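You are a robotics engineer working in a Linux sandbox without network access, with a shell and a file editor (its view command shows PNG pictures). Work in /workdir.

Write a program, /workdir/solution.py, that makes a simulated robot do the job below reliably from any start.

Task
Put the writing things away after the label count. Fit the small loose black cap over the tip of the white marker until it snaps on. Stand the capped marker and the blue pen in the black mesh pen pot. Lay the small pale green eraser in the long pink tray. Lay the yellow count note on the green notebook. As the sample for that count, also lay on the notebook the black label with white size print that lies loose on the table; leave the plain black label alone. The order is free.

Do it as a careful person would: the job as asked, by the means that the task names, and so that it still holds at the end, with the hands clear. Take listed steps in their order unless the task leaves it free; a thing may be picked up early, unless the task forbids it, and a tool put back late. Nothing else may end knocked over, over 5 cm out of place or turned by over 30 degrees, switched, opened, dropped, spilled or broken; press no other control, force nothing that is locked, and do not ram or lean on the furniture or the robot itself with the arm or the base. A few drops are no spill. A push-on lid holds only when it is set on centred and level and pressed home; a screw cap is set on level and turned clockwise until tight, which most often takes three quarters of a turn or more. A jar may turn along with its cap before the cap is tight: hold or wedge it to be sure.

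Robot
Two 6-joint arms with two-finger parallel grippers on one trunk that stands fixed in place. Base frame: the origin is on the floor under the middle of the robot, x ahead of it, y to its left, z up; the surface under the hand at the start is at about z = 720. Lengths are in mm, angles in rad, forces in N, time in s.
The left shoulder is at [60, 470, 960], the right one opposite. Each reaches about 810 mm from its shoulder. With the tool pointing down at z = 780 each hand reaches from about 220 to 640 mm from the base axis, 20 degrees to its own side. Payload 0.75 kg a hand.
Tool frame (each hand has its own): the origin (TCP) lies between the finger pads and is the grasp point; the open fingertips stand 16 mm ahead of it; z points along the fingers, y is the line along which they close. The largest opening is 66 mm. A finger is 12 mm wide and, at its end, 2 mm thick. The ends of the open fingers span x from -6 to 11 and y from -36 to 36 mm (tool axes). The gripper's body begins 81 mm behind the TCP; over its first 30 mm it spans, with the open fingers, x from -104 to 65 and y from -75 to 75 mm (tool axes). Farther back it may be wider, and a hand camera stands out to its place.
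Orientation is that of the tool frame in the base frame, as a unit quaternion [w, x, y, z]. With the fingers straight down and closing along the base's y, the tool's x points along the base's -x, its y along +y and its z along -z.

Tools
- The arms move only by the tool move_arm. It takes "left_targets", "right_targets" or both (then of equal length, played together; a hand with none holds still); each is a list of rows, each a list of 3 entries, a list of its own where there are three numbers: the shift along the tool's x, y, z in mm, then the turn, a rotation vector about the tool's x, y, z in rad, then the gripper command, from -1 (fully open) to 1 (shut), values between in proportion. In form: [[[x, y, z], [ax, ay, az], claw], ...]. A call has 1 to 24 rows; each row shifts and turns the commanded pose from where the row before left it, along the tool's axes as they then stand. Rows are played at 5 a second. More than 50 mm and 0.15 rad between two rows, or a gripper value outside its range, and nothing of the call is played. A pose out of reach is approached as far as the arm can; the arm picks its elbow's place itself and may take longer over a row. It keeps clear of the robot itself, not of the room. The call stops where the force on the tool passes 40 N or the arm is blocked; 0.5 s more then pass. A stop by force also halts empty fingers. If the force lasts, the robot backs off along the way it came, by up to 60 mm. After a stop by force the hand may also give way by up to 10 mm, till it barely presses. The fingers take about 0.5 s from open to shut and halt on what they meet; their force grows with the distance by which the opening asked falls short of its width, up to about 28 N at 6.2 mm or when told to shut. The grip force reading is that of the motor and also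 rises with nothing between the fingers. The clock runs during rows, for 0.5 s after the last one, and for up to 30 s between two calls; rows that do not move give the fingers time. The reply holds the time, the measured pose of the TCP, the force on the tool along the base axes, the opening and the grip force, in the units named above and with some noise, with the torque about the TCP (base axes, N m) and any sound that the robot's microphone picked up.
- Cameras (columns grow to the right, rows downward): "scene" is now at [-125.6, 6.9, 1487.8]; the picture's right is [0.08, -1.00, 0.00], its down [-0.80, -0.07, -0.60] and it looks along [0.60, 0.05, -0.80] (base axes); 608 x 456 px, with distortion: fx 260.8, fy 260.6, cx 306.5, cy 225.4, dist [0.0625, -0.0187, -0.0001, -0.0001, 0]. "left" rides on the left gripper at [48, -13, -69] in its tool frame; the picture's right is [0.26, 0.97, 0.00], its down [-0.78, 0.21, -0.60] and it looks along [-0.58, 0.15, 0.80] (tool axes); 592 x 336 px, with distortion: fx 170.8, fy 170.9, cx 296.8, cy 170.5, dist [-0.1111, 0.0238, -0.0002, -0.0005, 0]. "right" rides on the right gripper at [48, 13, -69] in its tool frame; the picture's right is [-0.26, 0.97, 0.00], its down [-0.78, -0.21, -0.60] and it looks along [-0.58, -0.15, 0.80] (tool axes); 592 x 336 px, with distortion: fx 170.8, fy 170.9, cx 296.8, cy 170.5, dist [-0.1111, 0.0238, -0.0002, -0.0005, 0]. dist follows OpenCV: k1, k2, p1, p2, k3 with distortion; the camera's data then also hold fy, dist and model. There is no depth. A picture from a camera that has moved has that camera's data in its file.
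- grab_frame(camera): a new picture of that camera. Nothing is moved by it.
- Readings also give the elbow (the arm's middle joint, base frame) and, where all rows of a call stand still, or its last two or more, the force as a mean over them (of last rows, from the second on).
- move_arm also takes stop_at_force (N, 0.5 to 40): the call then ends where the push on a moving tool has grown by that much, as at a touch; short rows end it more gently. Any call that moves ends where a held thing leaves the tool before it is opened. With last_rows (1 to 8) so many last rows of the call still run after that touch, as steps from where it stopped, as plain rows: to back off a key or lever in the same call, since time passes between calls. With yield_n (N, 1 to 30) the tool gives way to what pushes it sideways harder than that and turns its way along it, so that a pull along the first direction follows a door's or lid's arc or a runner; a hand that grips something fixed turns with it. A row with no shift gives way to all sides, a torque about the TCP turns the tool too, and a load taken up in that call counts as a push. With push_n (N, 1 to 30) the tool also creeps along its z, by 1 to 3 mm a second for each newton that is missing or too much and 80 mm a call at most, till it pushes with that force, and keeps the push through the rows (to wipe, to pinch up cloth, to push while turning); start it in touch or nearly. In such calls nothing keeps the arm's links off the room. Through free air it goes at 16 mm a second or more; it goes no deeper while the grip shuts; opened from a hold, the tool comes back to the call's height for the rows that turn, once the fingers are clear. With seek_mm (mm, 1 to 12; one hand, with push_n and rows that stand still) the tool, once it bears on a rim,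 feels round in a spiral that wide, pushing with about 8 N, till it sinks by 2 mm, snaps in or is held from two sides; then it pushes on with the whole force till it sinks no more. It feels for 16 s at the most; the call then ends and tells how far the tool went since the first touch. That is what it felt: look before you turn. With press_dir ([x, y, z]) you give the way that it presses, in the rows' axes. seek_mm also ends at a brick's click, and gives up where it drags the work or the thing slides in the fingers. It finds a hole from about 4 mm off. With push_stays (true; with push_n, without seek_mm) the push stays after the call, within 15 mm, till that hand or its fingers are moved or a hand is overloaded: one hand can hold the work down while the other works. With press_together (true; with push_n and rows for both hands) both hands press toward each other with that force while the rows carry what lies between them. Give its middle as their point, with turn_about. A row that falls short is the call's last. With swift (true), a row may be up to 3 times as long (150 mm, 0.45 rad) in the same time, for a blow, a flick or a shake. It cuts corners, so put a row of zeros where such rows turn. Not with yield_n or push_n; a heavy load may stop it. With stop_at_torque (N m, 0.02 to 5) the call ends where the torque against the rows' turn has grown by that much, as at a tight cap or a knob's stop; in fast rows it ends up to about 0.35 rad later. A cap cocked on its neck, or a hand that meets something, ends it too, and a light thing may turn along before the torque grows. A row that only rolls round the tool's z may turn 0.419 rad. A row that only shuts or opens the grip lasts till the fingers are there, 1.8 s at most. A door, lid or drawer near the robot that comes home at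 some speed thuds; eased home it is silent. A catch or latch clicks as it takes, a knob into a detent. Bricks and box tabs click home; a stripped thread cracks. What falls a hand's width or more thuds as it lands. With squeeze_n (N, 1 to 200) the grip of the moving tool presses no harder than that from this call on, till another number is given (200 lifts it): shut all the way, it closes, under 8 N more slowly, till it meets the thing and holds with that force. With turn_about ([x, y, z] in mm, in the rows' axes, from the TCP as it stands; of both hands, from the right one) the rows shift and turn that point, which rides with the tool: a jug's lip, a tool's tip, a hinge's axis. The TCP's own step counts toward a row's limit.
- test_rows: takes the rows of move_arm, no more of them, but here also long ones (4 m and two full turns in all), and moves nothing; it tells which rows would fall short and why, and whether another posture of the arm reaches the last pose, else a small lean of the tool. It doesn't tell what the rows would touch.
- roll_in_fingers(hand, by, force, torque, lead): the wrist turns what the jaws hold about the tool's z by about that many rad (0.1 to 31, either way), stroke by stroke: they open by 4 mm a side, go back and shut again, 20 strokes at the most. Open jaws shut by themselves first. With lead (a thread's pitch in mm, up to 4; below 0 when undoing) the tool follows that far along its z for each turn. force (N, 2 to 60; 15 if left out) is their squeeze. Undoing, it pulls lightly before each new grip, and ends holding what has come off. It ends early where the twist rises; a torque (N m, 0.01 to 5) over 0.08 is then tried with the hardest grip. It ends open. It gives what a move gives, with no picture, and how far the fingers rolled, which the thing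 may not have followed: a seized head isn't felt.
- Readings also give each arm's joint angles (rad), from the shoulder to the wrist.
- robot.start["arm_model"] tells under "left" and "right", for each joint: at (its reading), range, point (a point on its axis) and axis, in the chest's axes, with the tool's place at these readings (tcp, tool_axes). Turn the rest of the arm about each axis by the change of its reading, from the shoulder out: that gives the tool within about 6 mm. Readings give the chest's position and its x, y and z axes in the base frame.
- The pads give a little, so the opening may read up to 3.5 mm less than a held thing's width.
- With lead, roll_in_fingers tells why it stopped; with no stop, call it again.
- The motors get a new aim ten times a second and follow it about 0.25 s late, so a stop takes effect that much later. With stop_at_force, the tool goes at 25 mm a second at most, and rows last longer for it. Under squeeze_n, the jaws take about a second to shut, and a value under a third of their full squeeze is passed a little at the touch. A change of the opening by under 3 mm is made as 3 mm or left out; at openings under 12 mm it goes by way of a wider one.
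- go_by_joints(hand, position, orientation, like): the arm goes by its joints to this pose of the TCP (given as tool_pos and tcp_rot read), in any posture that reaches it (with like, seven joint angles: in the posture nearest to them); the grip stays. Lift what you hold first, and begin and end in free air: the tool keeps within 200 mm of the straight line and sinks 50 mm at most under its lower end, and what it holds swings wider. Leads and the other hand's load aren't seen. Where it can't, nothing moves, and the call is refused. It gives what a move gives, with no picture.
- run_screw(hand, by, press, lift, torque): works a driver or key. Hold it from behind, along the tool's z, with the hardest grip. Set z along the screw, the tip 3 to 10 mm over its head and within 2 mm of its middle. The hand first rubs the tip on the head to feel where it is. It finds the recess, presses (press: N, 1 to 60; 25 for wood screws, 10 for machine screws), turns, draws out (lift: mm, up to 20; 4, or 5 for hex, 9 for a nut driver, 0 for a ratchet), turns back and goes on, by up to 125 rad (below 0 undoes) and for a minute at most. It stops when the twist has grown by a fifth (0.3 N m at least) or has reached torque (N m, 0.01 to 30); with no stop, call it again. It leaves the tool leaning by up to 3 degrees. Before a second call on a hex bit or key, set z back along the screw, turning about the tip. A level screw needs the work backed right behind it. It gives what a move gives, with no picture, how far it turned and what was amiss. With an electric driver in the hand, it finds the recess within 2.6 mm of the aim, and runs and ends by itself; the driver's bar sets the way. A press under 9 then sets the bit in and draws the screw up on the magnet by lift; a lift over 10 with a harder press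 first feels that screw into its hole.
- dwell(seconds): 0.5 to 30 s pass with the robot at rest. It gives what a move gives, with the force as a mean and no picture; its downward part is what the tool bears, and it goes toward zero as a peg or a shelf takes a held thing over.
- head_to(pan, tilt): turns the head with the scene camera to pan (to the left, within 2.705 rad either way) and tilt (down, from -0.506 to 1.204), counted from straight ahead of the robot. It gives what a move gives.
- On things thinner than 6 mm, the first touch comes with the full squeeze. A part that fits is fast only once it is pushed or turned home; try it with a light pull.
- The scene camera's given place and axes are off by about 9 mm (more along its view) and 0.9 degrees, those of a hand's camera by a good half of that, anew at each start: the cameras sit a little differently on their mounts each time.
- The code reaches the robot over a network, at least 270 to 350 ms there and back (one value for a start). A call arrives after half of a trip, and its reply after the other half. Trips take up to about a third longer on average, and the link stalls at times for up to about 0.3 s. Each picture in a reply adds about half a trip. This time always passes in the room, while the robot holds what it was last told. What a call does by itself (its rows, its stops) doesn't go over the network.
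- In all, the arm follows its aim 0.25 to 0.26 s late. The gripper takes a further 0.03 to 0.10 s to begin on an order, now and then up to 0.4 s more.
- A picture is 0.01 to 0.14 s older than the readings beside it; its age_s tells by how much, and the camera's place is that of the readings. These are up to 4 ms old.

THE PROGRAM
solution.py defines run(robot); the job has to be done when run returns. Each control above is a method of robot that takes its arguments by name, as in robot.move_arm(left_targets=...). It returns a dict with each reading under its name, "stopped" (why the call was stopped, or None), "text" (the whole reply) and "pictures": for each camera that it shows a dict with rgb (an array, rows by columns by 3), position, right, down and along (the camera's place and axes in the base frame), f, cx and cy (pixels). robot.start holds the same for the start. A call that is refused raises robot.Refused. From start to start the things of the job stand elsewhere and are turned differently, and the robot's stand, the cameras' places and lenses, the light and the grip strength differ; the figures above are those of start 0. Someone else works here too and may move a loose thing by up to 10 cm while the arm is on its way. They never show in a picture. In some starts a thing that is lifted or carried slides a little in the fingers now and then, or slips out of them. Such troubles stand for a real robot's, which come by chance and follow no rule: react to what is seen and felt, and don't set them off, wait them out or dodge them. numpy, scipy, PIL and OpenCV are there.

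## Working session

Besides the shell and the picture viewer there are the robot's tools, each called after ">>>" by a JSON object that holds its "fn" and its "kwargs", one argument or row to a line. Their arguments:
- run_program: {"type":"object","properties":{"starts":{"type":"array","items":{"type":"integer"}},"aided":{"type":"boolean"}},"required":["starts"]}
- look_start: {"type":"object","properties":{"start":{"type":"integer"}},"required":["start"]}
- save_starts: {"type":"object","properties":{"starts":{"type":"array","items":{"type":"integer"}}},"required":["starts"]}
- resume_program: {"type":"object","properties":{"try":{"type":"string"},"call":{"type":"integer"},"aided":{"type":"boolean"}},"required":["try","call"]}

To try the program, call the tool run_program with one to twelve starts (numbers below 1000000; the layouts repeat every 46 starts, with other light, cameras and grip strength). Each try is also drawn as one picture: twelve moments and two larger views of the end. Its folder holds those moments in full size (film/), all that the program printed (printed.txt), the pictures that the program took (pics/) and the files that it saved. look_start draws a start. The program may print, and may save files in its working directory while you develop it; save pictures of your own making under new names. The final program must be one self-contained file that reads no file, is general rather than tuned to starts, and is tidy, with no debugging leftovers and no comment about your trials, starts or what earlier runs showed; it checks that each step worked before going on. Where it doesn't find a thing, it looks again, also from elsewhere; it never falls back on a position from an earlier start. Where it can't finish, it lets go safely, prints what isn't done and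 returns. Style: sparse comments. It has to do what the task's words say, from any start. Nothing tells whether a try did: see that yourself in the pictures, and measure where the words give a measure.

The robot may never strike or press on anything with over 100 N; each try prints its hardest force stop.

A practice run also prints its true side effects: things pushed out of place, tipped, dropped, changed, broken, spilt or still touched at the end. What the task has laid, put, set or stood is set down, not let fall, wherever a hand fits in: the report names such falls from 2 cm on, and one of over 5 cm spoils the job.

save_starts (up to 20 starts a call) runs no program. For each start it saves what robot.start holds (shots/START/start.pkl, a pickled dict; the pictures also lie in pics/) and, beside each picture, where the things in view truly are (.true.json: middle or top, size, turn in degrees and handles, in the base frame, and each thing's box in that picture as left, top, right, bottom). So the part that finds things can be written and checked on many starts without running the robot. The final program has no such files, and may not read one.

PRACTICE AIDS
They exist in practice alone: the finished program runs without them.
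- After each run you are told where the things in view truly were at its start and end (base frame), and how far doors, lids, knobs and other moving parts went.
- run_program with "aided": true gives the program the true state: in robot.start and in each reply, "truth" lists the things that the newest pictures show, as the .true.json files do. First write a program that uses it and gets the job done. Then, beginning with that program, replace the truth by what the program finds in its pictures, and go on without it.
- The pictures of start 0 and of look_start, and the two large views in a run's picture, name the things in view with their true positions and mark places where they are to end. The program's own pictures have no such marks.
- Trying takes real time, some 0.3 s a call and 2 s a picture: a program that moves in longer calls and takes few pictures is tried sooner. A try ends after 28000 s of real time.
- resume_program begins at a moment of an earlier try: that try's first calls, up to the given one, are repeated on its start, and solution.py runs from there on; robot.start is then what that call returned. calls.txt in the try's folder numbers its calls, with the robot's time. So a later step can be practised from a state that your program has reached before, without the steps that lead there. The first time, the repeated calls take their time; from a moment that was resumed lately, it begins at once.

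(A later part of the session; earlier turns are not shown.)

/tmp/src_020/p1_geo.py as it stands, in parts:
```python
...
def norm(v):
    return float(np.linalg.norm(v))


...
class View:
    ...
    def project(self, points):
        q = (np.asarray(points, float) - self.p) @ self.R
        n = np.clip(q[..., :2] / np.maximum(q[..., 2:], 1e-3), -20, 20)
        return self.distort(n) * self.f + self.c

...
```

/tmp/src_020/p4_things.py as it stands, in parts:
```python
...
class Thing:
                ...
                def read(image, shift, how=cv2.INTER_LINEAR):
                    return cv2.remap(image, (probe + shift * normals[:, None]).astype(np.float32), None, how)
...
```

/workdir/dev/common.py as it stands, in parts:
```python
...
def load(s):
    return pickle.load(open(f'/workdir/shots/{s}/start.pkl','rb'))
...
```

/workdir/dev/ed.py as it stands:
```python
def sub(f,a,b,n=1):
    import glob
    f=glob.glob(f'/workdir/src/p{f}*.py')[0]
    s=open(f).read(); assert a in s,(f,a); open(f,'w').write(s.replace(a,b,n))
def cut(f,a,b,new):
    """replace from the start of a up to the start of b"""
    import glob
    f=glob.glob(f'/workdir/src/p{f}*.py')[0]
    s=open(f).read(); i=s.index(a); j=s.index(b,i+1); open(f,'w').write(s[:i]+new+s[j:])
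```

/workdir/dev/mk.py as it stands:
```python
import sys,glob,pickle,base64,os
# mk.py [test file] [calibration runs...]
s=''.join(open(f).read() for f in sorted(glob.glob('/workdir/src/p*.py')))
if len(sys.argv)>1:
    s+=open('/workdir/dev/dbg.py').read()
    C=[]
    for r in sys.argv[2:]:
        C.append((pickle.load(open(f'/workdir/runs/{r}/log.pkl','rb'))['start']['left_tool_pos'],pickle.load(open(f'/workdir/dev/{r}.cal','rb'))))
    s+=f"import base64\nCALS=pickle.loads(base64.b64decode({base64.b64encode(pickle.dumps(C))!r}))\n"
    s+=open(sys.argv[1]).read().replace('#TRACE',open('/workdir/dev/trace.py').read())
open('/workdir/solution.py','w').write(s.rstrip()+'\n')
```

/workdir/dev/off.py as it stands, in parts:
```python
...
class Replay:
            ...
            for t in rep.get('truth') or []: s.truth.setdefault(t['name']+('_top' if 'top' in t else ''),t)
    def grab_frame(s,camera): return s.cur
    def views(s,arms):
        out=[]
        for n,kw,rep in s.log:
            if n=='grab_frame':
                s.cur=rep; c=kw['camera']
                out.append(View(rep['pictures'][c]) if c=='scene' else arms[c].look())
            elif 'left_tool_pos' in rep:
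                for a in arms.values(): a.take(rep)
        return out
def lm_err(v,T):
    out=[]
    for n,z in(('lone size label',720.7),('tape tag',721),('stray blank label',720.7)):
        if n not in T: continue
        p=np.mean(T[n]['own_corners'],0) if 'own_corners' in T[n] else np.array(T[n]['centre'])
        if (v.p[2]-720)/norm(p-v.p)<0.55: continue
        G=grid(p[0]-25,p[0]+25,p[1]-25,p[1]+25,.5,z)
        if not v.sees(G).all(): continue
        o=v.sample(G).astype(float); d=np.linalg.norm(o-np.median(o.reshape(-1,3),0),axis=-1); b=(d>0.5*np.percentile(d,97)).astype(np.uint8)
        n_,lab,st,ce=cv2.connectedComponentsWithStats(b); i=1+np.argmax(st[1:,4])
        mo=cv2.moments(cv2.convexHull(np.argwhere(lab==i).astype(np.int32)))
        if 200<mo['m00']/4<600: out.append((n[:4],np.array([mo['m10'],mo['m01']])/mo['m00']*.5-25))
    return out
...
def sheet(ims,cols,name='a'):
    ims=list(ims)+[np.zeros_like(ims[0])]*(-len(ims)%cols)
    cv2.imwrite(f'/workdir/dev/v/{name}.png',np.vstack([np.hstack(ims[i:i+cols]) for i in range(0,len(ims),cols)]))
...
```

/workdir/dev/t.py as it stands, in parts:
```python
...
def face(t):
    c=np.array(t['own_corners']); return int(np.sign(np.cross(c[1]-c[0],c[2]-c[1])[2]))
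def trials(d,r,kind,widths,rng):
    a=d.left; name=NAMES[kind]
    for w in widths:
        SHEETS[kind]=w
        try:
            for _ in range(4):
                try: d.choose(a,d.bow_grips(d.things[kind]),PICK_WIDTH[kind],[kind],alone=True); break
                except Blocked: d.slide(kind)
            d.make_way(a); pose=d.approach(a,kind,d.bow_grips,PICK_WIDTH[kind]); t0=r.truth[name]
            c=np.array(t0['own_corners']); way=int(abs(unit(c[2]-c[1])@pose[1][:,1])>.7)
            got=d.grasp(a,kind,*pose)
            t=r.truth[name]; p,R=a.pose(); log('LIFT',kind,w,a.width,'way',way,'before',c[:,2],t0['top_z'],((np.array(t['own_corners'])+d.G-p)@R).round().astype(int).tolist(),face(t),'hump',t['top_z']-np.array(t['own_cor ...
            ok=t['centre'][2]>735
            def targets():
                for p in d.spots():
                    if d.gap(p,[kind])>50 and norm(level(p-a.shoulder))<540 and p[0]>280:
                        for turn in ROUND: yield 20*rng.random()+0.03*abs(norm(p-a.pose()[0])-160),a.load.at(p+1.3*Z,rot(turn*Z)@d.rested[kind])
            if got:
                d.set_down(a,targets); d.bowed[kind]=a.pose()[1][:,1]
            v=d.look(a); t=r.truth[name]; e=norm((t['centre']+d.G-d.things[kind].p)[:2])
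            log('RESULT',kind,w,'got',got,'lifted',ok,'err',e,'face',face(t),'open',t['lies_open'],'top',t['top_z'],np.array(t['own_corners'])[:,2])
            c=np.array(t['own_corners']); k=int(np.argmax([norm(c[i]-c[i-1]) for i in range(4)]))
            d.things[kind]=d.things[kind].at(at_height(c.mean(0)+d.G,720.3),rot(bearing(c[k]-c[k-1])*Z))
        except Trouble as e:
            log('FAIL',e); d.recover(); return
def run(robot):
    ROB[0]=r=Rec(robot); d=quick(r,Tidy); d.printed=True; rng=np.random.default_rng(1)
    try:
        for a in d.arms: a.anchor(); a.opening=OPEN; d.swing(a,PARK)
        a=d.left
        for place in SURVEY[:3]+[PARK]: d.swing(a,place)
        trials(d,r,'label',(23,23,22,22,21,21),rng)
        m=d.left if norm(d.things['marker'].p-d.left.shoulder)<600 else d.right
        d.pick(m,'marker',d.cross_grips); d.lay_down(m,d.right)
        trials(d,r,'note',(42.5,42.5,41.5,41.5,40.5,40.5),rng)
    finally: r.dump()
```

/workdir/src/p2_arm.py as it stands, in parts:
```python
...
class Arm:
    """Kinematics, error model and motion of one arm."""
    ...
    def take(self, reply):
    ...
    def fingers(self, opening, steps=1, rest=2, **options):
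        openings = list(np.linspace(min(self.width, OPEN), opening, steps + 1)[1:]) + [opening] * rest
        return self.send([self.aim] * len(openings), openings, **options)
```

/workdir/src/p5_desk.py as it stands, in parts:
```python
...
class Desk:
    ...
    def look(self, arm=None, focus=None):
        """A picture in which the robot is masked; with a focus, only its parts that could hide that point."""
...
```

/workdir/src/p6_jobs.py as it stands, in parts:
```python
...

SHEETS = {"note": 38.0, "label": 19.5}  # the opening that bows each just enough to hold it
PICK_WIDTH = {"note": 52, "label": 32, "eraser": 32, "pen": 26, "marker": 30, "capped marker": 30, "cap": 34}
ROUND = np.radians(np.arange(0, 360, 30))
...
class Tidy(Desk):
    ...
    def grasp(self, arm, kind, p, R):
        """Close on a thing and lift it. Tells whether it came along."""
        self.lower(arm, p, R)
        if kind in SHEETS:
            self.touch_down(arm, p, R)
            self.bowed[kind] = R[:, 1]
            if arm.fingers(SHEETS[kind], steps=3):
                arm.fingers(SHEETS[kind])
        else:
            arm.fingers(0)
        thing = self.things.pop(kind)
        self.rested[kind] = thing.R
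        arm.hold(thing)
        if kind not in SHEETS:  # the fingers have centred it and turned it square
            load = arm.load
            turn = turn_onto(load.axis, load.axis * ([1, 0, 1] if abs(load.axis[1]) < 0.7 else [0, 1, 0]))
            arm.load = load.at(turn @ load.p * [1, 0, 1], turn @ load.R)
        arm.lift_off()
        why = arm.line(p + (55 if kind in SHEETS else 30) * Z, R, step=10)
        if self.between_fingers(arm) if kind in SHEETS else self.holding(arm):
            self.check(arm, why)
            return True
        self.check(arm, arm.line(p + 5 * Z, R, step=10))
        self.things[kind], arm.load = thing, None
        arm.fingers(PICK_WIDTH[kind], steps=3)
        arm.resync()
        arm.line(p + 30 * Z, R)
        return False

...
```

View /workdir/dev/v/a.png

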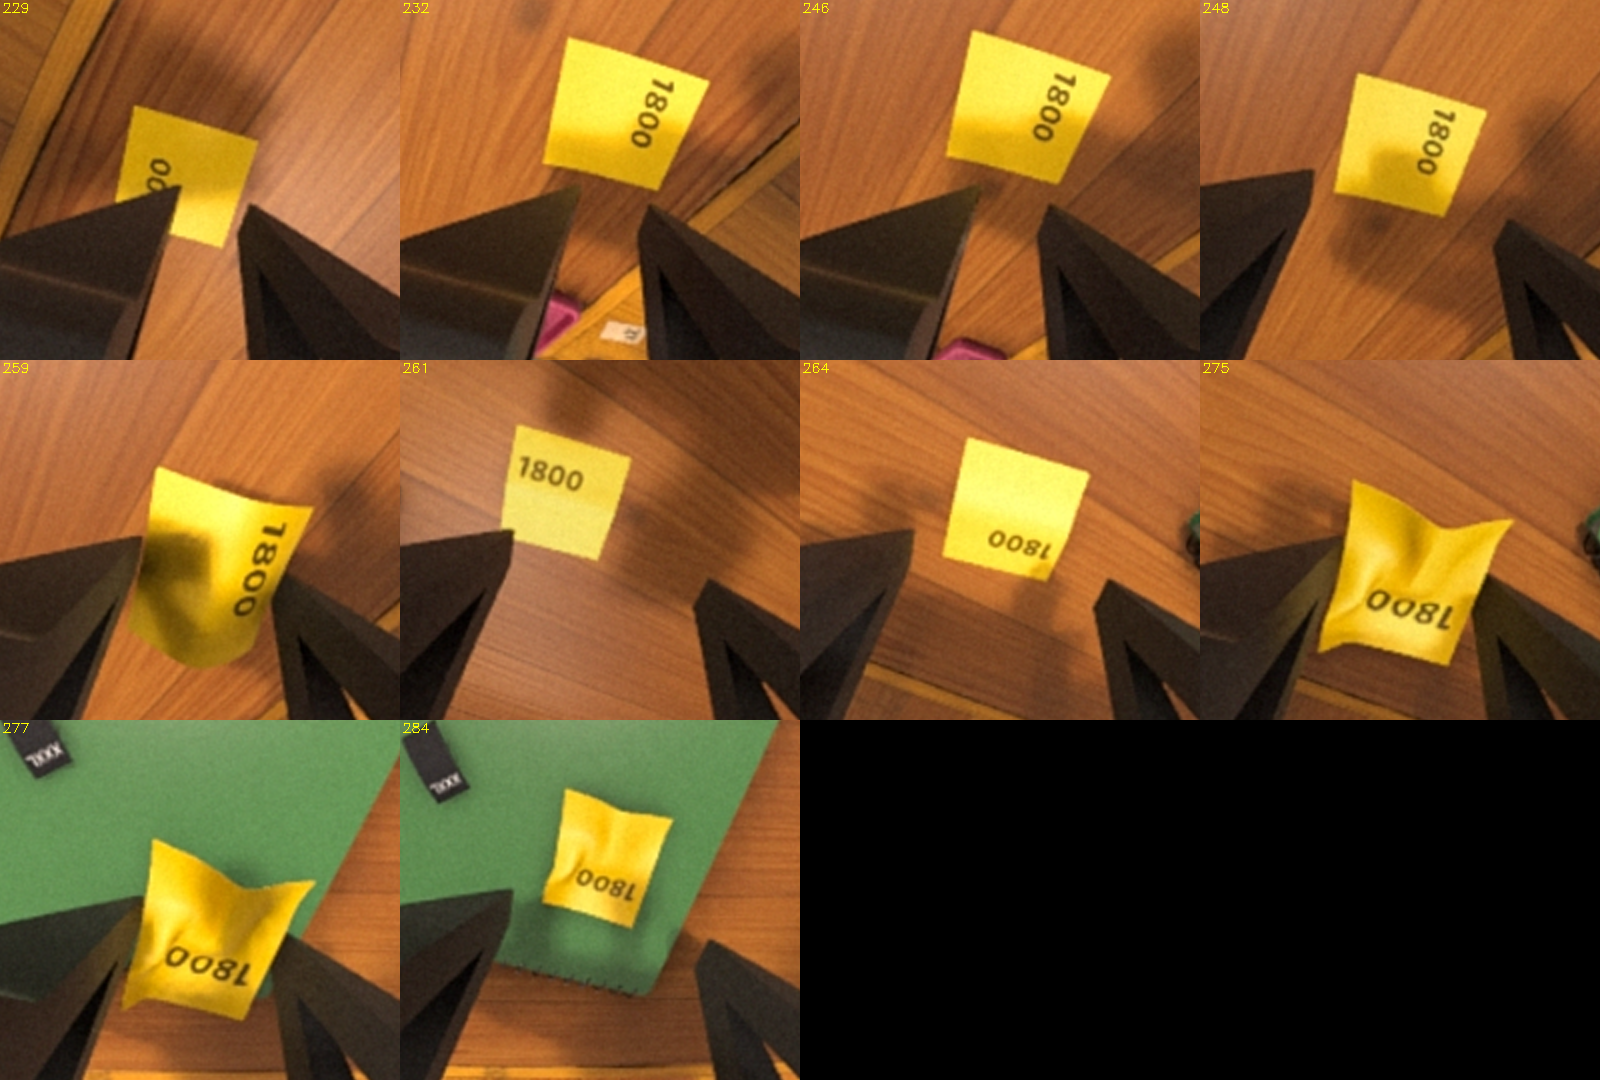

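```bash
cd /workdir/dev; cat > /tmp/l.py <<'EOF'
import sys; sys.path.insert(0,'/workdir/dev')
from off import *
ims=[]
for run in sys.argv[2:]:
    r=Replay(run); s=run.split('start')[1]; c=pickle.load(open(f'/workdir/dev/005_start{s}.cal','rb')); a=Arm(r,'left'); a.errors,a.mount=c['left']; n=0
    for i,(name,kw,rep) in enumerate(r.log):
        if name!='grab_frame': 
            if 'left_tool_pos' in rep: a.take(rep)
        elif kw['camera']=='left':
            r.cur=rep; v=a.look(); T={t['name']:t for t in rep['truth']}
            if sys.argv[1] not in T: continue
            t=T[sys.argv[1]]; k=np.array(t['own_corners']); p=k.mean(0)+c['gauge']
            if norm(p-v.p)>170 or a.width<19: continue
            n+=1
            if n>16: break
            L=[round(norm(k[j]-k[j-1])) for j in range(4)]
            im=cv2.getRectSubPix(v.rgb[...,::-1].copy(),(66,66),tuple(v.project(p)))
            im=cv2.resize(im,None,fx=3,fy=3,interpolation=cv2.INTER_CUBIC); im=np.uint8(255*(im/255.)**0.7); cv2.putText(im,f'{i+1} {L} {t["top_z"]:.0f}',(2,12),0,.4,(0,255,255)); ims.append(im)
    ims+=[ims[0]*0]*(-len(ims)%8)
sheet(ims,8)
EOF
python3 /tmp/l.py 'lone size label' 022_start0 022_start1 022_start9
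```

```text
(no output)
```

View /workdir/dev/v/a.png

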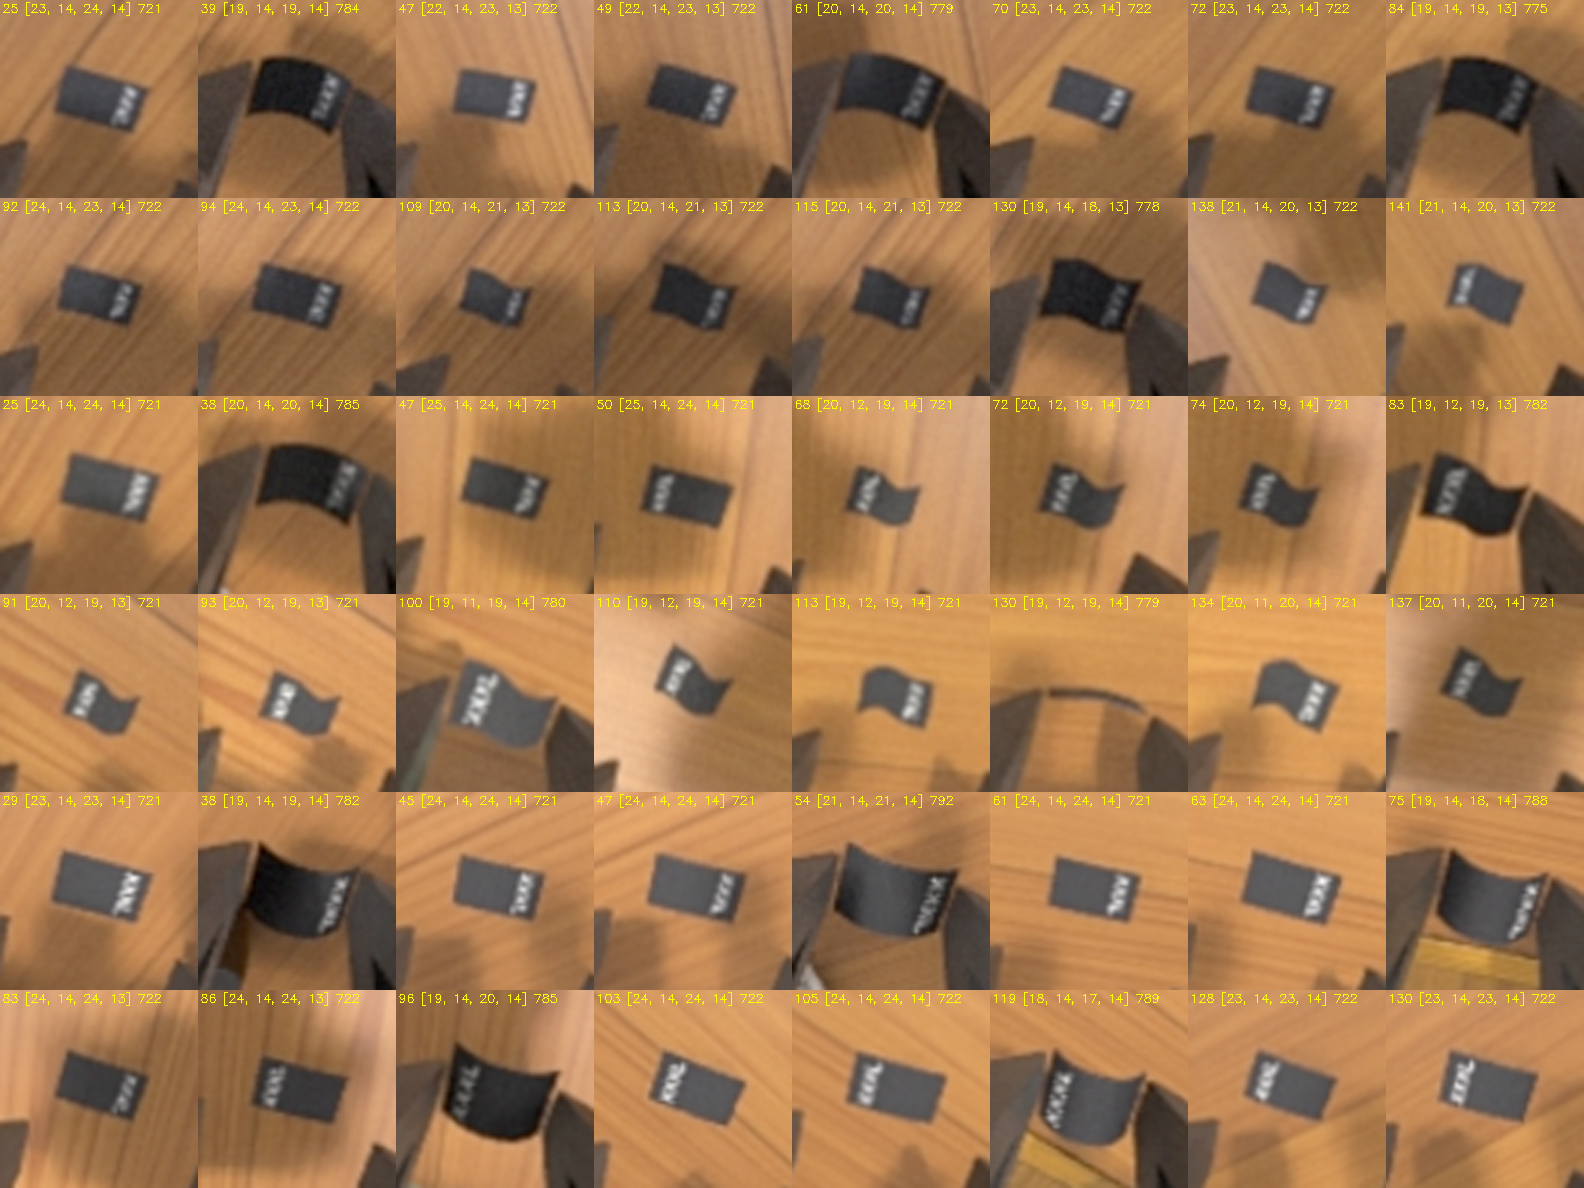

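```bash
cd /workdir; grep -n -B12 -A1 'err 37.49' runs/022_start9/dbg.txt | cut -c1-220; cd dev; sed -i 's/(66,66)/(132,132)/; s/fx=3,fy=3/fx=1.5,fy=1.5/' /tmp/l.py; sed -i 's/if n>16/if n>24/; s/a.width<19/a.width<36/' /tmp/l.py; python3 /tmp/l.py 'count note' 022_start0 022_start1 022_start9
```

```text
68-[181|0] LIFT note 42.5 42.1 way 0 before [722. 722. 720. 720.] 722.0 [[23, 20, -4], [23, -22, -2], [-23, -22, -1], [-22, 20, -2]] 1 hump 7.0
69-[181|0] set_down left note
70-[188|333] set left p [301.2  87.  776.1] lean 1 w 52.6 g 0.0 F [ 2.2 -6.5 -8.2]
71-[189|0] RESULT note 42.5 got True lifted True err 4.56 face 1 open 1.0 top 722.0 [722. 722. 720. 720.]
72-[191|0] refind 1.46 note [301.4  88.  720.3] yaw 167 up 0 m 0.97 true [306.0, 87.0, 721.0]
73-[196|342] lowered left p [302.1  87.3 721.2] lean 0 w 52.6 g 0.0 F [-4.   5.1  2.2] miss [ 0.7 -0.7 -0.8]
74-[197|344] roll 0.17 [-0.3  1.3 -3.1]
75-[199|347] STOP left stopped in row 1 (left hand): the held thing left the tool; the commanded pose is now the measured one
76-[201|0] share 1.0
77-[201|0] LIFT note 42.5 42.1 way 0 before [722. 722. 720. 720.] 722.0 [[21, 19, 0], [22, -22, -8], [-24, -22, -11], [-25, 19, 2]] 1 hump 13.0
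78-[201|0] set_down left note
79-[208|362] set left p [420.5 146.  777.2] lean 1 w 52.6 g 0.0 F [-1.5  1.8 -8.4]
80:[209|0] RESULT note 42.5 got True lifted True err 37.49 face -1 open 1.0 top 721.0 [720. 720. 720. 720.]
81-[212|0] refind 0.75 note [385.1 145.9 720.3] yaw 177 up 0 m 0.97 true [389.0, 146.0, 720.0]
```

View /workdir/dev/v/a.png

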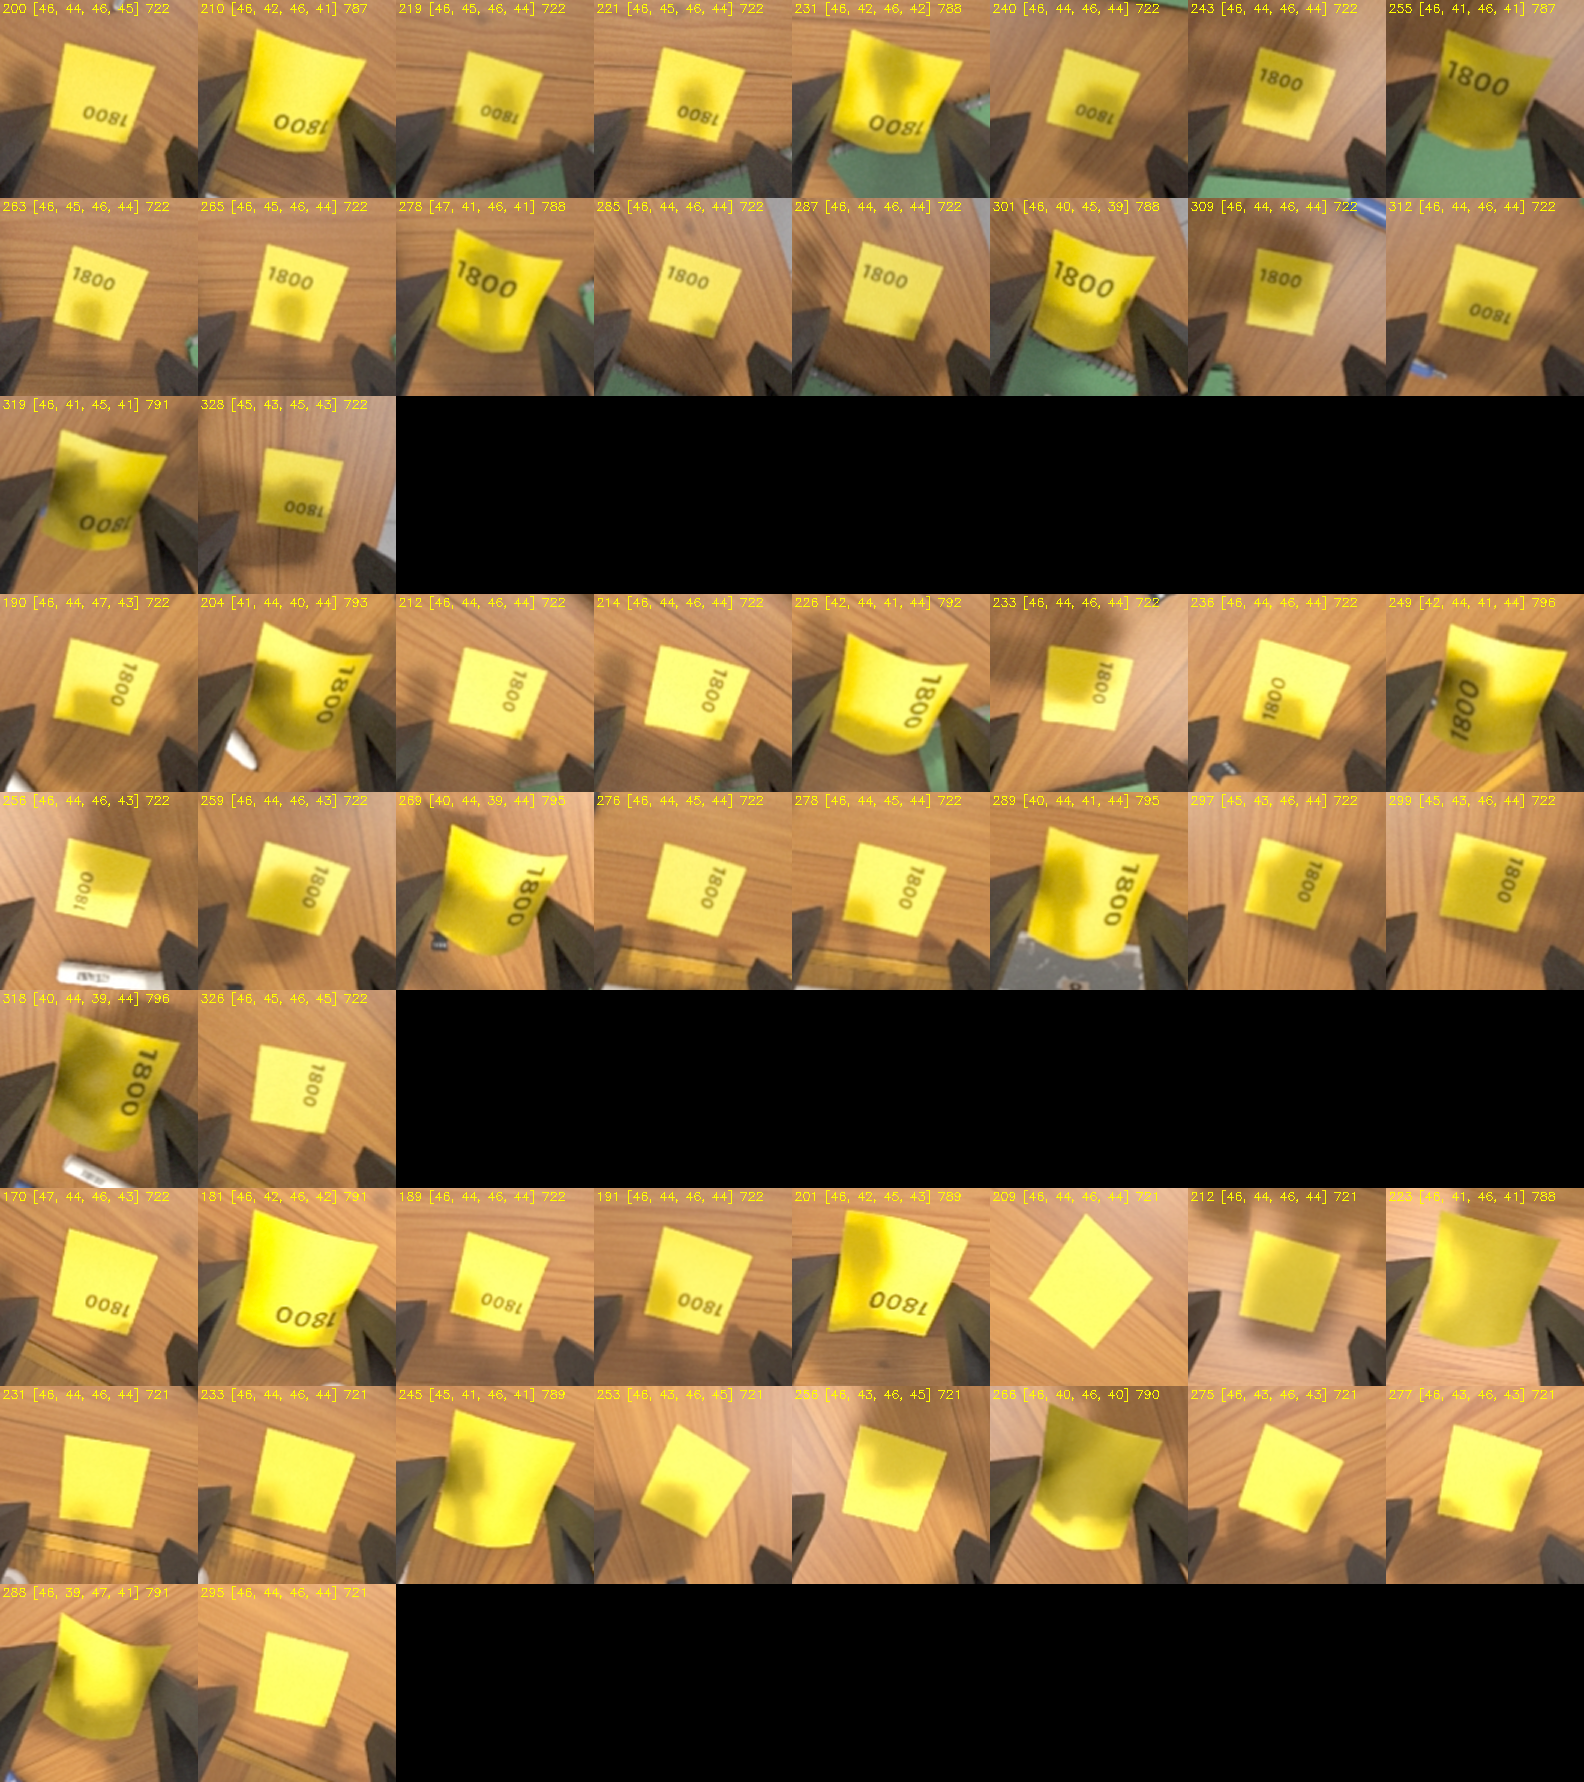

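```bash
cd /workdir; python3 - <<'EOF'
s=open('dev/t.py').read()
s=s.replace("(23,23,22,22,21,21)","(25.5,25,24.5,26,25.5,25,24.5,26,25)").replace("(42.5,42.5,41.5,41.5,40.5,40.5)","(41,41,41)")
s=s.replace("'face',face(t),'open'","'len',norm(np.diff(t['own_corners'],axis=0)[1]),'face',face(t),'open'")
open('dev/t.py','w').write(s)
import sys; sys.path.insert(0,'/workdir/dev')
from ed import *
sub(6,'''            if arm.fingers(SHEETS[kind], steps=3):''','''            if arm.fingers(SHEETS[kind], steps=2):''')
sub(6,'"note": 38.0, "label": 19.5','"note": 41.0, "label": 25.0')
sub(6,'"label": 32','"label": 33')
EOF
python3 dev/mk.py dev/t.py 005_start{0,1,4,9,11,16}
```

```text
(no output)
```

>>> {"fn": "run_program", "kwargs": {
  "starts": [0,9,1,11],
  "aided": true
}}

```text
start 0: the program ran to its end; ended at 598 s after 306 calls; force stops 0; side effects: none; picture: runs/023_start0/film.png
truly, at the start (base frame, mm): marker pen middle [464.0, -51.0, 727.0], turned -90.0 degrees; pen pot top [447.0, -298.0, 724.0], turned 97.0 degrees; pen middle [323.0, 41.0, 725.0], turned -172.0 degrees; eraser middle [372.0, -435.0, 723.0], turned 3.0 degrees; pen tray top [531.0, -348.0, 724.0], turned 89.0 degrees; count note middle [500.0, -40.0, 720.0], its own corners [[471.0, -27.0, 721.0], [486.0, -68.0, 720.0], [529.0, -53.0, 721.0], [515.0, -12.0, 721.0]], 100% lying open; notebook middle [412.0, 297.0, 726.0], turned 27.0 degrees; lone size label middle [460.0, -150.0, 721.0], its own corners [[446.0, -148.0, 721.0], [451.0, -161.0, 721.0], [474.0, -152.0, 721.0], [469.0, -139.0, 721.0]], 100% lying open; pen pot middle [447.0, -298.0, 769.0], turned 97.0 degrees; marker cap middle [339.0, -180.0, 736.0], turned -90.0 degrees; long pink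 tray middle [531.0, -348.0, 725.0], turned 89.0 degrees; xxxl size label middle [592.0, 82.0, 728.0], its own corners [[598.0, 94.0, 730.0], [586.0, 93.0, 725.0], [585.0, 70.0, 726.0], [598.0, 70.0, 733.0]], 100% lying open; tape tag middle [583.0, -140.0, 721.0], turned -72.0 degrees; square number 8 tub middle [650.0, 106.0, 756.0], turned -90.0 degrees; filled mailing bag middle [620.0, -513.0, 765.0]
truly, at the end (base frame, mm): marker pen middle [389.0, -109.0, 727.0], turned -90.0 degrees; pen pot top [447.0, -298.0, 724.0], turned 97.0 degrees; pen middle [323.0, 41.0, 725.0], turned -172.0 degrees; eraser middle [372.0, -435.0, 723.0], turned 3.0 degrees; pen tray top [531.0, -348.0, 724.0], turned 89.0 degrees; count note middle [350.0, 129.0, 721.0], its own corners [[320.0, 142.0, 722.0], [336.0, 100.0, 722.0], [379.0, 116.0, 720.0], [363.0, 158.0, 720.0]], 100% lying open; notebook middle [412.0, 297.0, 726.0], turned 27.0 degrees; lone size label middle [410.0, 108.0, 721.0], its own corners [[416.0, 96.0, 721.0], [424.0, 107.0, 721.0], [404.0, 120.0, 721.0], [396.0, 109.0, 721.0]], 100% lying open; xxxl size label middle [592.0, 82.0, 728.0], its own corners [[598.0, 94.0, 730.0], [586.0, 93.0, 725.0], [585.0, 70.0, 726.0], [598.0, 70.0, 733.0]], 100% lying open; xxxl size label middle [597.0, 143.0, 727.0], its own corners [[603.0, 156.0, 725.0], [589.0, 154.0, 725.0], [592.0, 130.0, 727.0], [606.0, 132.0, 728.0]], 100% lying open; xxxl size label middle [605.0, 136.0, 730.0], its own corners [[609.0, 122.0, 731.0], [618.0, 132.0, 733.0], [602.0, 149.0, 728.0], [592.0, 139.0, 728.0]], 100% lying open; xxxl size label middle [614.0, 156.0, 728.0], its own corners [[603.0, 165.0, 727.0], [600.0, 151.0, 728.0], [624.0, 147.0, 729.0], [627.0, 160.0, 728.0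]], 100% lying open; xxxl size label middle [619.0, 57.0, 730.0], its own corners [[630.0, 66.0, 730.0], [632.0, 53.0, 730.0], [609.0, 48.0, 729.0], [606.0, 62.0, 731.0]], 100% lying open; square number 8 tub middle [650.0, 106.0, 756.0], turned -90.0 degrees; xxxl size label middle [658.0, 121.0, 730.0], its own corners [[652.0, 133.0, 730.0], [645.0, 122.0, 727.0], [665.0, 109.0, 731.0], [672.0, 121.0, 732.0]], 100% lying open; marker cap middle [339.0, -180.0, 736.0], turned -90.0 degrees

start 9: the program ran to its end; ended at 535 s after 314 calls; force stops 0; side effects: none; picture: runs/023_start9/film.png
truly, at the start (base frame, mm): marker pen middle [414.0, 49.0, 727.0], turned -90.0 degrees; pen pot top [340.0, -219.0, 724.0], turned 81.0 degrees; pen middle [371.0, 0.0, 725.0], turned 166.0 degrees; eraser middle [291.0, -114.0, 723.0], turned -132.0 degrees; pen tray top [475.0, -235.0, 724.0], turned -90.0 degrees; count note middle [450.0, 60.0, 720.0], its own corners [[421.0, 73.0, 721.0], [436.0, 32.0, 720.0], [479.0, 47.0, 721.0], [465.0, 88.0, 721.0]], 100% lying open; notebook middle [289.0, 330.0, 726.0], turned -113.0 degrees; lone size label middle [410.0, -50.0, 721.0], its own corners [[396.0, -48.0, 721.0], [401.0, -61.0, 721.0], [424.0, -52.0, 721.0], [419.0, -39.0, 721.0]], 100% lying open; pen pot middle [340.0, -219.0, 769.0], turned 81.0 degrees; marker cap middle [289.0, -80.0, 736.0], turned -90.0 degrees; xxxl size label middle [542.0, 182.0, 728.0], its own corners [[548.0, 194.0, 730.0], [536.0, 193.0, 725.0], [535.0, 170.0, 726.0], [548.0, 170.0, 733.0]], 100% lying open; xxxl size label middle [555.0, 236.0, 730.0], its own corners [[559.0, 222.0, 731.0], [568.0, 232.0, 733.0], [552.0, 249.0, 728.0], [542.0,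 239.0, 728.0]], 100% lying open; xxxl size label middle [569.0, 157.0, 730.0], its own corners [[580.0, 166.0, 730.0], [582.0, 153.0, 730.0], [559.0, 148.0, 729.0], [556.0, 162.0, 731.0]], 100% lying open; square number 8 tub middle [600.0, 206.0, 756.0], turned -90.0 degrees; xxxl size label middle [581.0, 184.0, 730.0], its own corners [[581.0, 198.0, 729.0], [593.0, 191.0, 728.0], [580.0, 170.0, 731.0], [568.0, 178.0, 732.0]], 100% lying open; xxxl size label middle [585.0, 236.0, 731.0], its own corners [[571.0, 237.0, 731.0], [579.0, 249.0, 732.0], [599.0, 235.0, 731.0], [591.0, 224.0, 730.0]], 100% lying open
truly, at the end (base frame, mm): marker pen middle [306.0, -32.0, 727.0], turned -121.0 degrees; pen pot top [340.0, -219.0, 724.0], turned 81.0 degrees; pen middle [371.0, 0.0, 725.0], turned 166.0 degrees; eraser middle [291.0, -114.0, 723.0], turned -132.0 degrees; pen tray top [475.0, -235.0, 724.0], turned -90.0 degrees; count note middle [423.0, 197.0, 721.0], its own corners [[455.0, 198.0, 721.0], [423.0, 228.0, 721.0], [392.0, 195.0, 720.0], [424.0, 165.0, 720.0]], 100% lying open; notebook middle [289.0, 330.0, 726.0], turned -113.0 degrees; lone size label middle [332.0, 107.0, 721.0], its own corners [[339.0, 120.0, 721.0], [345.0, 107.0, 721.0], [325.0, 95.0, 721.0], [319.0, 108.0, 721.0]], 100% lying open; xxxl size label middle [542.0, 182.0, 728.0], its own corners [[548.0, 194.0, 730.0], [536.0, 193.0, 725.0], [535.0, 170.0, 726.0], [548.0, 170.0, 733.0]], 100% lying open; xxxl size label middle [550.0, 214.0, 729.0], its own corners [[559.0, 224.0, 730.0], [545.0, 227.0, 729.0], [541.0, 203.0, 728.0], [554.0, 201.0, 730.0]], 100% lying open; xxl size label middle [551.0, 198.0, 727.0], its own corners [[553.0, 184.0, 726.0], [540.0, 190.0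, 725.0], [549.0, 212.0, 728.0], [562.0, 206.0, 728.0]], 100% lying open; xxxl size label middle [548.0, 174.0, 729.0], its own corners [[544.0, 187.0, 727.0], [557.0, 185.0, 731.0], [553.0, 161.0, 731.0], [540.0, 163.0, 728.0]], 100% lying open; xxxl size label middle [549.0, 176.0, 728.0], its own corners [[559.0, 167.0, 730.0], [562.0, 181.0, 730.0], [540.0, 185.0, 725.0], [537.0, 172.0, 725.0]], 100% lying open; xxxl size label middle [550.0, 232.0, 726.0], its own corners [[562.0, 224.0, 726.0], [549.0, 219.0, 728.0], [539.0, 240.0, 725.0], [552.0, 246.0, 726.0]], 100% lying open; xxxl size label middle [557.0, 208.0, 731.0], its own corners [[549.0, 197.0, 732.0], [543.0, 209.0, 732.0], [565.0, 219.0, 730.0], [571.0, 206.0, 730.0]], 100% lying open; xxxl size label middle [554.0, 217.0, 726.0], its own corners [[549.0, 229.0, 725.0], [540.0, 218.0, 726.0], [559.0, 204.0, 725.0], [568.0, 215.0, 726.0]], 100% lying open

start 1: the program ran to its end; ended at 626 s after 321 calls; force stops 0; side effects: none; picture: runs/023_start1/film.png
truly, at the start (base frame, mm): marker pen middle [414.0, -1.0, 727.0], turned -90.0 degrees; pen middle [254.0, -47.0, 725.0], turned -36.0 degrees; eraser middle [288.0, -375.0, 723.0], turned -33.0 degrees; pen tray top [470.0, -281.0, 724.0], turned 84.0 degrees; count note middle [450.0, 10.0, 720.0], its own corners [[421.0, 23.0, 721.0], [436.0, -18.0, 720.0], [479.0, -3.0, 721.0], [465.0, 38.0, 721.0]], 100% lying open; notebook middle [293.0, 278.0, 726.0], turned -131.0 degrees; lone size label middle [410.0, -100.0, 721.0], its own corners [[396.0, -98.0, 721.0], [401.0, -111.0, 721.0], [424.0, -102.0, 721.0], [419.0, -89.0, 721.0]], 100% lying open; long pink tray middle [470.0, -281.0, 725.0], turned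 84.0 degrees; xxxl size label middle [542.0, 132.0, 728.0], its own corners [[548.0, 144.0, 730.0], [536.0, 144.0, 725.0], [535.0, 120.0, 726.0], [548.0, 120.0, 733.0]], 100% lying open; xxxl size label middle [548.0, 124.0, 729.0], its own corners [[544.0, 137.0, 727.0], [557.0, 135.0, 731.0], [553.0, 111.0, 731.0], [540.0, 113.0, 728.0]], 100% lying open; xxxl size label middle [556.0, 115.0, 727.0], its own corners [[565.0, 126.0, 728.0], [552.0, 128.0, 726.0], [547.0, 105.0, 726.0], [560.0, 102.0, 727.0]], 100% lying open; xxxl size label middle [550.0, 164.0, 729.0], its own corners [[559.0, 174.0, 730.0], [545.0, 177.0, 729.0], [541.0, 153.0, 728.0], [554.0, 151.0, 730.0]], 100% lying open; xxxl size label middle [569.0, 107.0, 730.0], its own corners [[580.0, 117.0, 730.0], [582.0, 103.0, 730.0], [559.0, 98.0, 729.0], [556.0, 112.0, 731.0]], 100% lying open; xxxl size label middle [561.0, 157.0, 732.0], its own corners [[548.0, 155.0, 733.0], [557.0, 144.0, 734.0], [575.0, 160.0, 730.0], [565.0, 171.0, 731.0]], 100% lying open; xxxl size label middle [571.0, 125.0, 730.0], its own corners [[580.0, 136.0, 729.0], [585.0, 123.0, 729.0], [563.0, 115.0, 732.0], [558.0, 128.0, 731.0]], 100% lying open; filled mailing bag middle [570.0, -463.0, 765.0]
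truly, at the end (base frame, mm): marker pen middle [359.0, -44.0, 727.0], turned -120.0 degrees; pen pot top [291.0, -198.0, 724.0], turned 174.0 degrees; pen middle [254.0, -47.0, 725.0], turned -36.0 degrees; eraser middle [288.0, -375.0, 723.0], turned -33.0 degrees; pen tray top [470.0, -281.0, 724.0], turned 84.0 degrees; count note middle [417.0, 171.0, 720.0], its own corners [[408.0, 140.0, 721.0], [447.0, 161.0, 721.0], [426.0, 201.0, 720.0], [387.0, 181.0, 720.0]], 100% lying open; notebook middle [293.0, 278.0, 726.0], turned -131.0 degrees; lone size label middle [278.0, 92.0, 721.0], its own corners [[279.0, 106.0, 721.0], [268.0, 98.0, 721.0], [277.0, 78.0, 721.0], [289.0, 85.0, 722.0]], 100% lying open; xxxl size label middle [542.0, 132.0, 728.0], its own corners [[548.0, 144.0, 730.0], [536.0, 144.0, 725.0], [535.0, 120.0, 726.0], [548.0, 120.0, 733.0]], 100% lying open; xxxl size label middle [550.0, 164.0, 729.0], its own corners [[559.0, 174.0, 730.0], [545.0, 177.0, 729.0], [541.0, 153.0, 728.0], [554.0, 151.0, 730.0]], 100% lying open; xxxl size label middle [547.0, 193.0, 727.0], its own corners [[553.0, 206.0, 725.0], [539.0, 204.0, 725.0], [542.0, 180.0, 727.0], [556.0, 182.0, 728.0]], 100% lying open; xxxl size label middle [550.0, 183.0, 726.0], its own corners [[562.0, 175.0, 726.0], [549.0, 169.0, 728.0], [539.0, 190.0, 725.0], [552.0, 196.0, 726.0]], 100% lying open; xxl size label middle [551.0, 148.0, 727.0], its own corners [[553.0, 134.0, 726.0], [540.0, 140.0, 725.0], [549.0, 162.0, 728.0], [562.0, 156.0, 728.0]], 100% lying open; xxxl size label middle [553.0, 170.0, 725.0], its own corners [[540.0, 174.0, 725.0], [543.0, 160.0, 725.0], [566.0, 166.0, 725.0], [563.0, 180.0, 725.0]], 100% lying open; xxxl size label middle [554.0, 167.0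, 726.0], its own corners [[549.0, 180.0, 725.0], [540.0, 168.0, 726.0], [559.0, 154.0, 725.0], [568.0, 165.0, 726.0]], 100% lying open; xxxl size label middle [555.0, 186.0, 730.0], its own corners [[559.0, 172.0, 731.0], [568.0, 182.0, 733.0], [552.0, 199.0, 728.0], [542.0, 189.0, 728.0]], 100% lying open

start 11: the program ran to its end; ended at 600 s after 336 calls; force stops 0; side effects: none; picture: runs/023_start11/film.png
truly, at the start (base frame, mm): marker pen middle [464.0, -51.0, 727.0], turned -90.0 degrees; pen pot top [289.0, -277.0, 724.0], turned 14.0 degrees; pen middle [368.0, -130.0, 725.0], turned -7.0 degrees; eraser middle [279.0, -431.0, 723.0], turned -145.0 degrees; pen tray top [526.0, -335.0, 724.0], turned -90.0 degrees; count note middle [500.0, -40.0, 720.0], its own corners [[471.0, -27.0, 721.0], [486.0, -68.0, 720.0], [529.0, -53.0, 721.0], [515.0, -12.0, 721.0]], 100% lying open; notebook middle [425.0, 212.0, 726.0], turned 10.0 degrees; lone size label middle [460.0, -150.0, 721.0], its own corners [[446.0, -148.0, 721.0], [451.0, -161.0, 721.0], [474.0, -152.0, 721.0], [469.0, -139.0, 721.0]], 100% lying open; pen pot middle [289.0, -277.0, 769.0], turned 14.0 degrees; long pink tray middle [526.0, -335.0, 725.0], turned -90.0 degrees; marker cap middle [339.0, -180.0, 736.0], turned -90.0 degrees; filled mailing bag middle [620.0, -513.0, 765.0]; tape tag middle [583.0, -140.0, 721.0], turned -72.0 degrees; xxxl size label middle [592.0, 82.0, 728.0], its own corners [[598.0, 94.0, 730.0], [586.0, 94.0, 725.0], [585.0, 70.0, 726.0], [598.0, 70.0, 733.0]], 100% lying open; xxxl size label middle [598.0, 74.0, 729.0], its own corners [[594.0, 87.0, 727.0], [607.0, 85.0, 731.0], [603.0, 61.0, 731.0], [590.0, 63.0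, 728.0]], 100% lying open; xxxl size label middle [606.0, 65.0, 727.0], its own corners [[615.0, 76.0, 728.0], [602.0, 78.0, 726.0], [597.0, 55.0, 726.0], [610.0, 52.0, 727.0]], 100% lying open
truly, at the end (base frame, mm): marker pen middle [349.0, -46.0, 727.0], turned -90.0 degrees; pen pot top [289.0, -277.0, 724.0], turned 14.0 degrees; pen middle [368.0, -130.0, 725.0], turned -7.0 degrees; eraser middle [279.0, -431.0, 723.0], turned -145.0 degrees; pen tray top [526.0, -335.0, 724.0], turned -90.0 degrees; count note middle [295.0, 112.0, 720.0], its own corners [[286.0, 82.0, 721.0], [325.0, 102.0, 721.0], [304.0, 143.0, 720.0], [265.0, 123.0, 720.0]], 100% lying open; notebook middle [425.0, 212.0, 726.0], turned 10.0 degrees; lone size label middle [304.0, 73.0, 721.0], its own corners [[305.0, 62.0, 721.0], [316.0, 70.0, 722.0], [304.0, 86.0, 722.0], [295.0, 78.0, 724.0]], 100% lying open; pen pot middle [289.0, -277.0, 769.0], turned 14.0 degrees; xxxl size label middle [597.0, 143.0, 727.0], its own corners [[603.0, 156.0, 725.0], [589.0, 154.0, 725.0], [592.0, 130.0, 727.0], [606.0, 132.0, 728.0]], 100% lying open; xxxl size label middle [600.0, 133.0, 726.0], its own corners [[612.0, 125.0, 726.0], [599.0, 119.0, 728.0], [589.0, 140.0, 725.0], [602.0, 146.0, 726.0]], 100% lying open; xxxl size label middle [600.0, 114.0, 729.0], its own corners [[609.0, 124.0, 730.0], [595.0, 127.0, 729.0], [591.0, 103.0, 728.0], [604.0, 101.0, 730.0]], 100% lying open; xxxl size label middle [605.0, 136.0, 730.0], its own corners [[609.0, 122.0, 731.0], [618.0, 132.0, 733.0], [602.0, 149.0, 728.0], [592.0, 139.0, 728.0]], 100% lying open; xxxl size label middle [592.0, 82.0, 728.0], its own corners [[598.0, 94.0, 730.0], [586.0, 94.0, 725.0], [585.0, 70.0, 726.0],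 [598.0, 70.0, 733.0]], 100% lying open; xxxl size label middle [604.0, 117.0, 726.0], its own corners [[599.0, 130.0, 725.0], [590.0, 118.0, 726.0], [609.0, 104.0, 725.0], [618.0, 115.0, 726.0]], 100% lying open; xxl size label middle [601.0, 98.0, 727.0], its own corners [[603.0, 84.0, 726.0], [590.0, 90.0, 725.0], [599.0, 112.0, 728.0], [612.0, 106.0, 728.0]], 100% lying open
```

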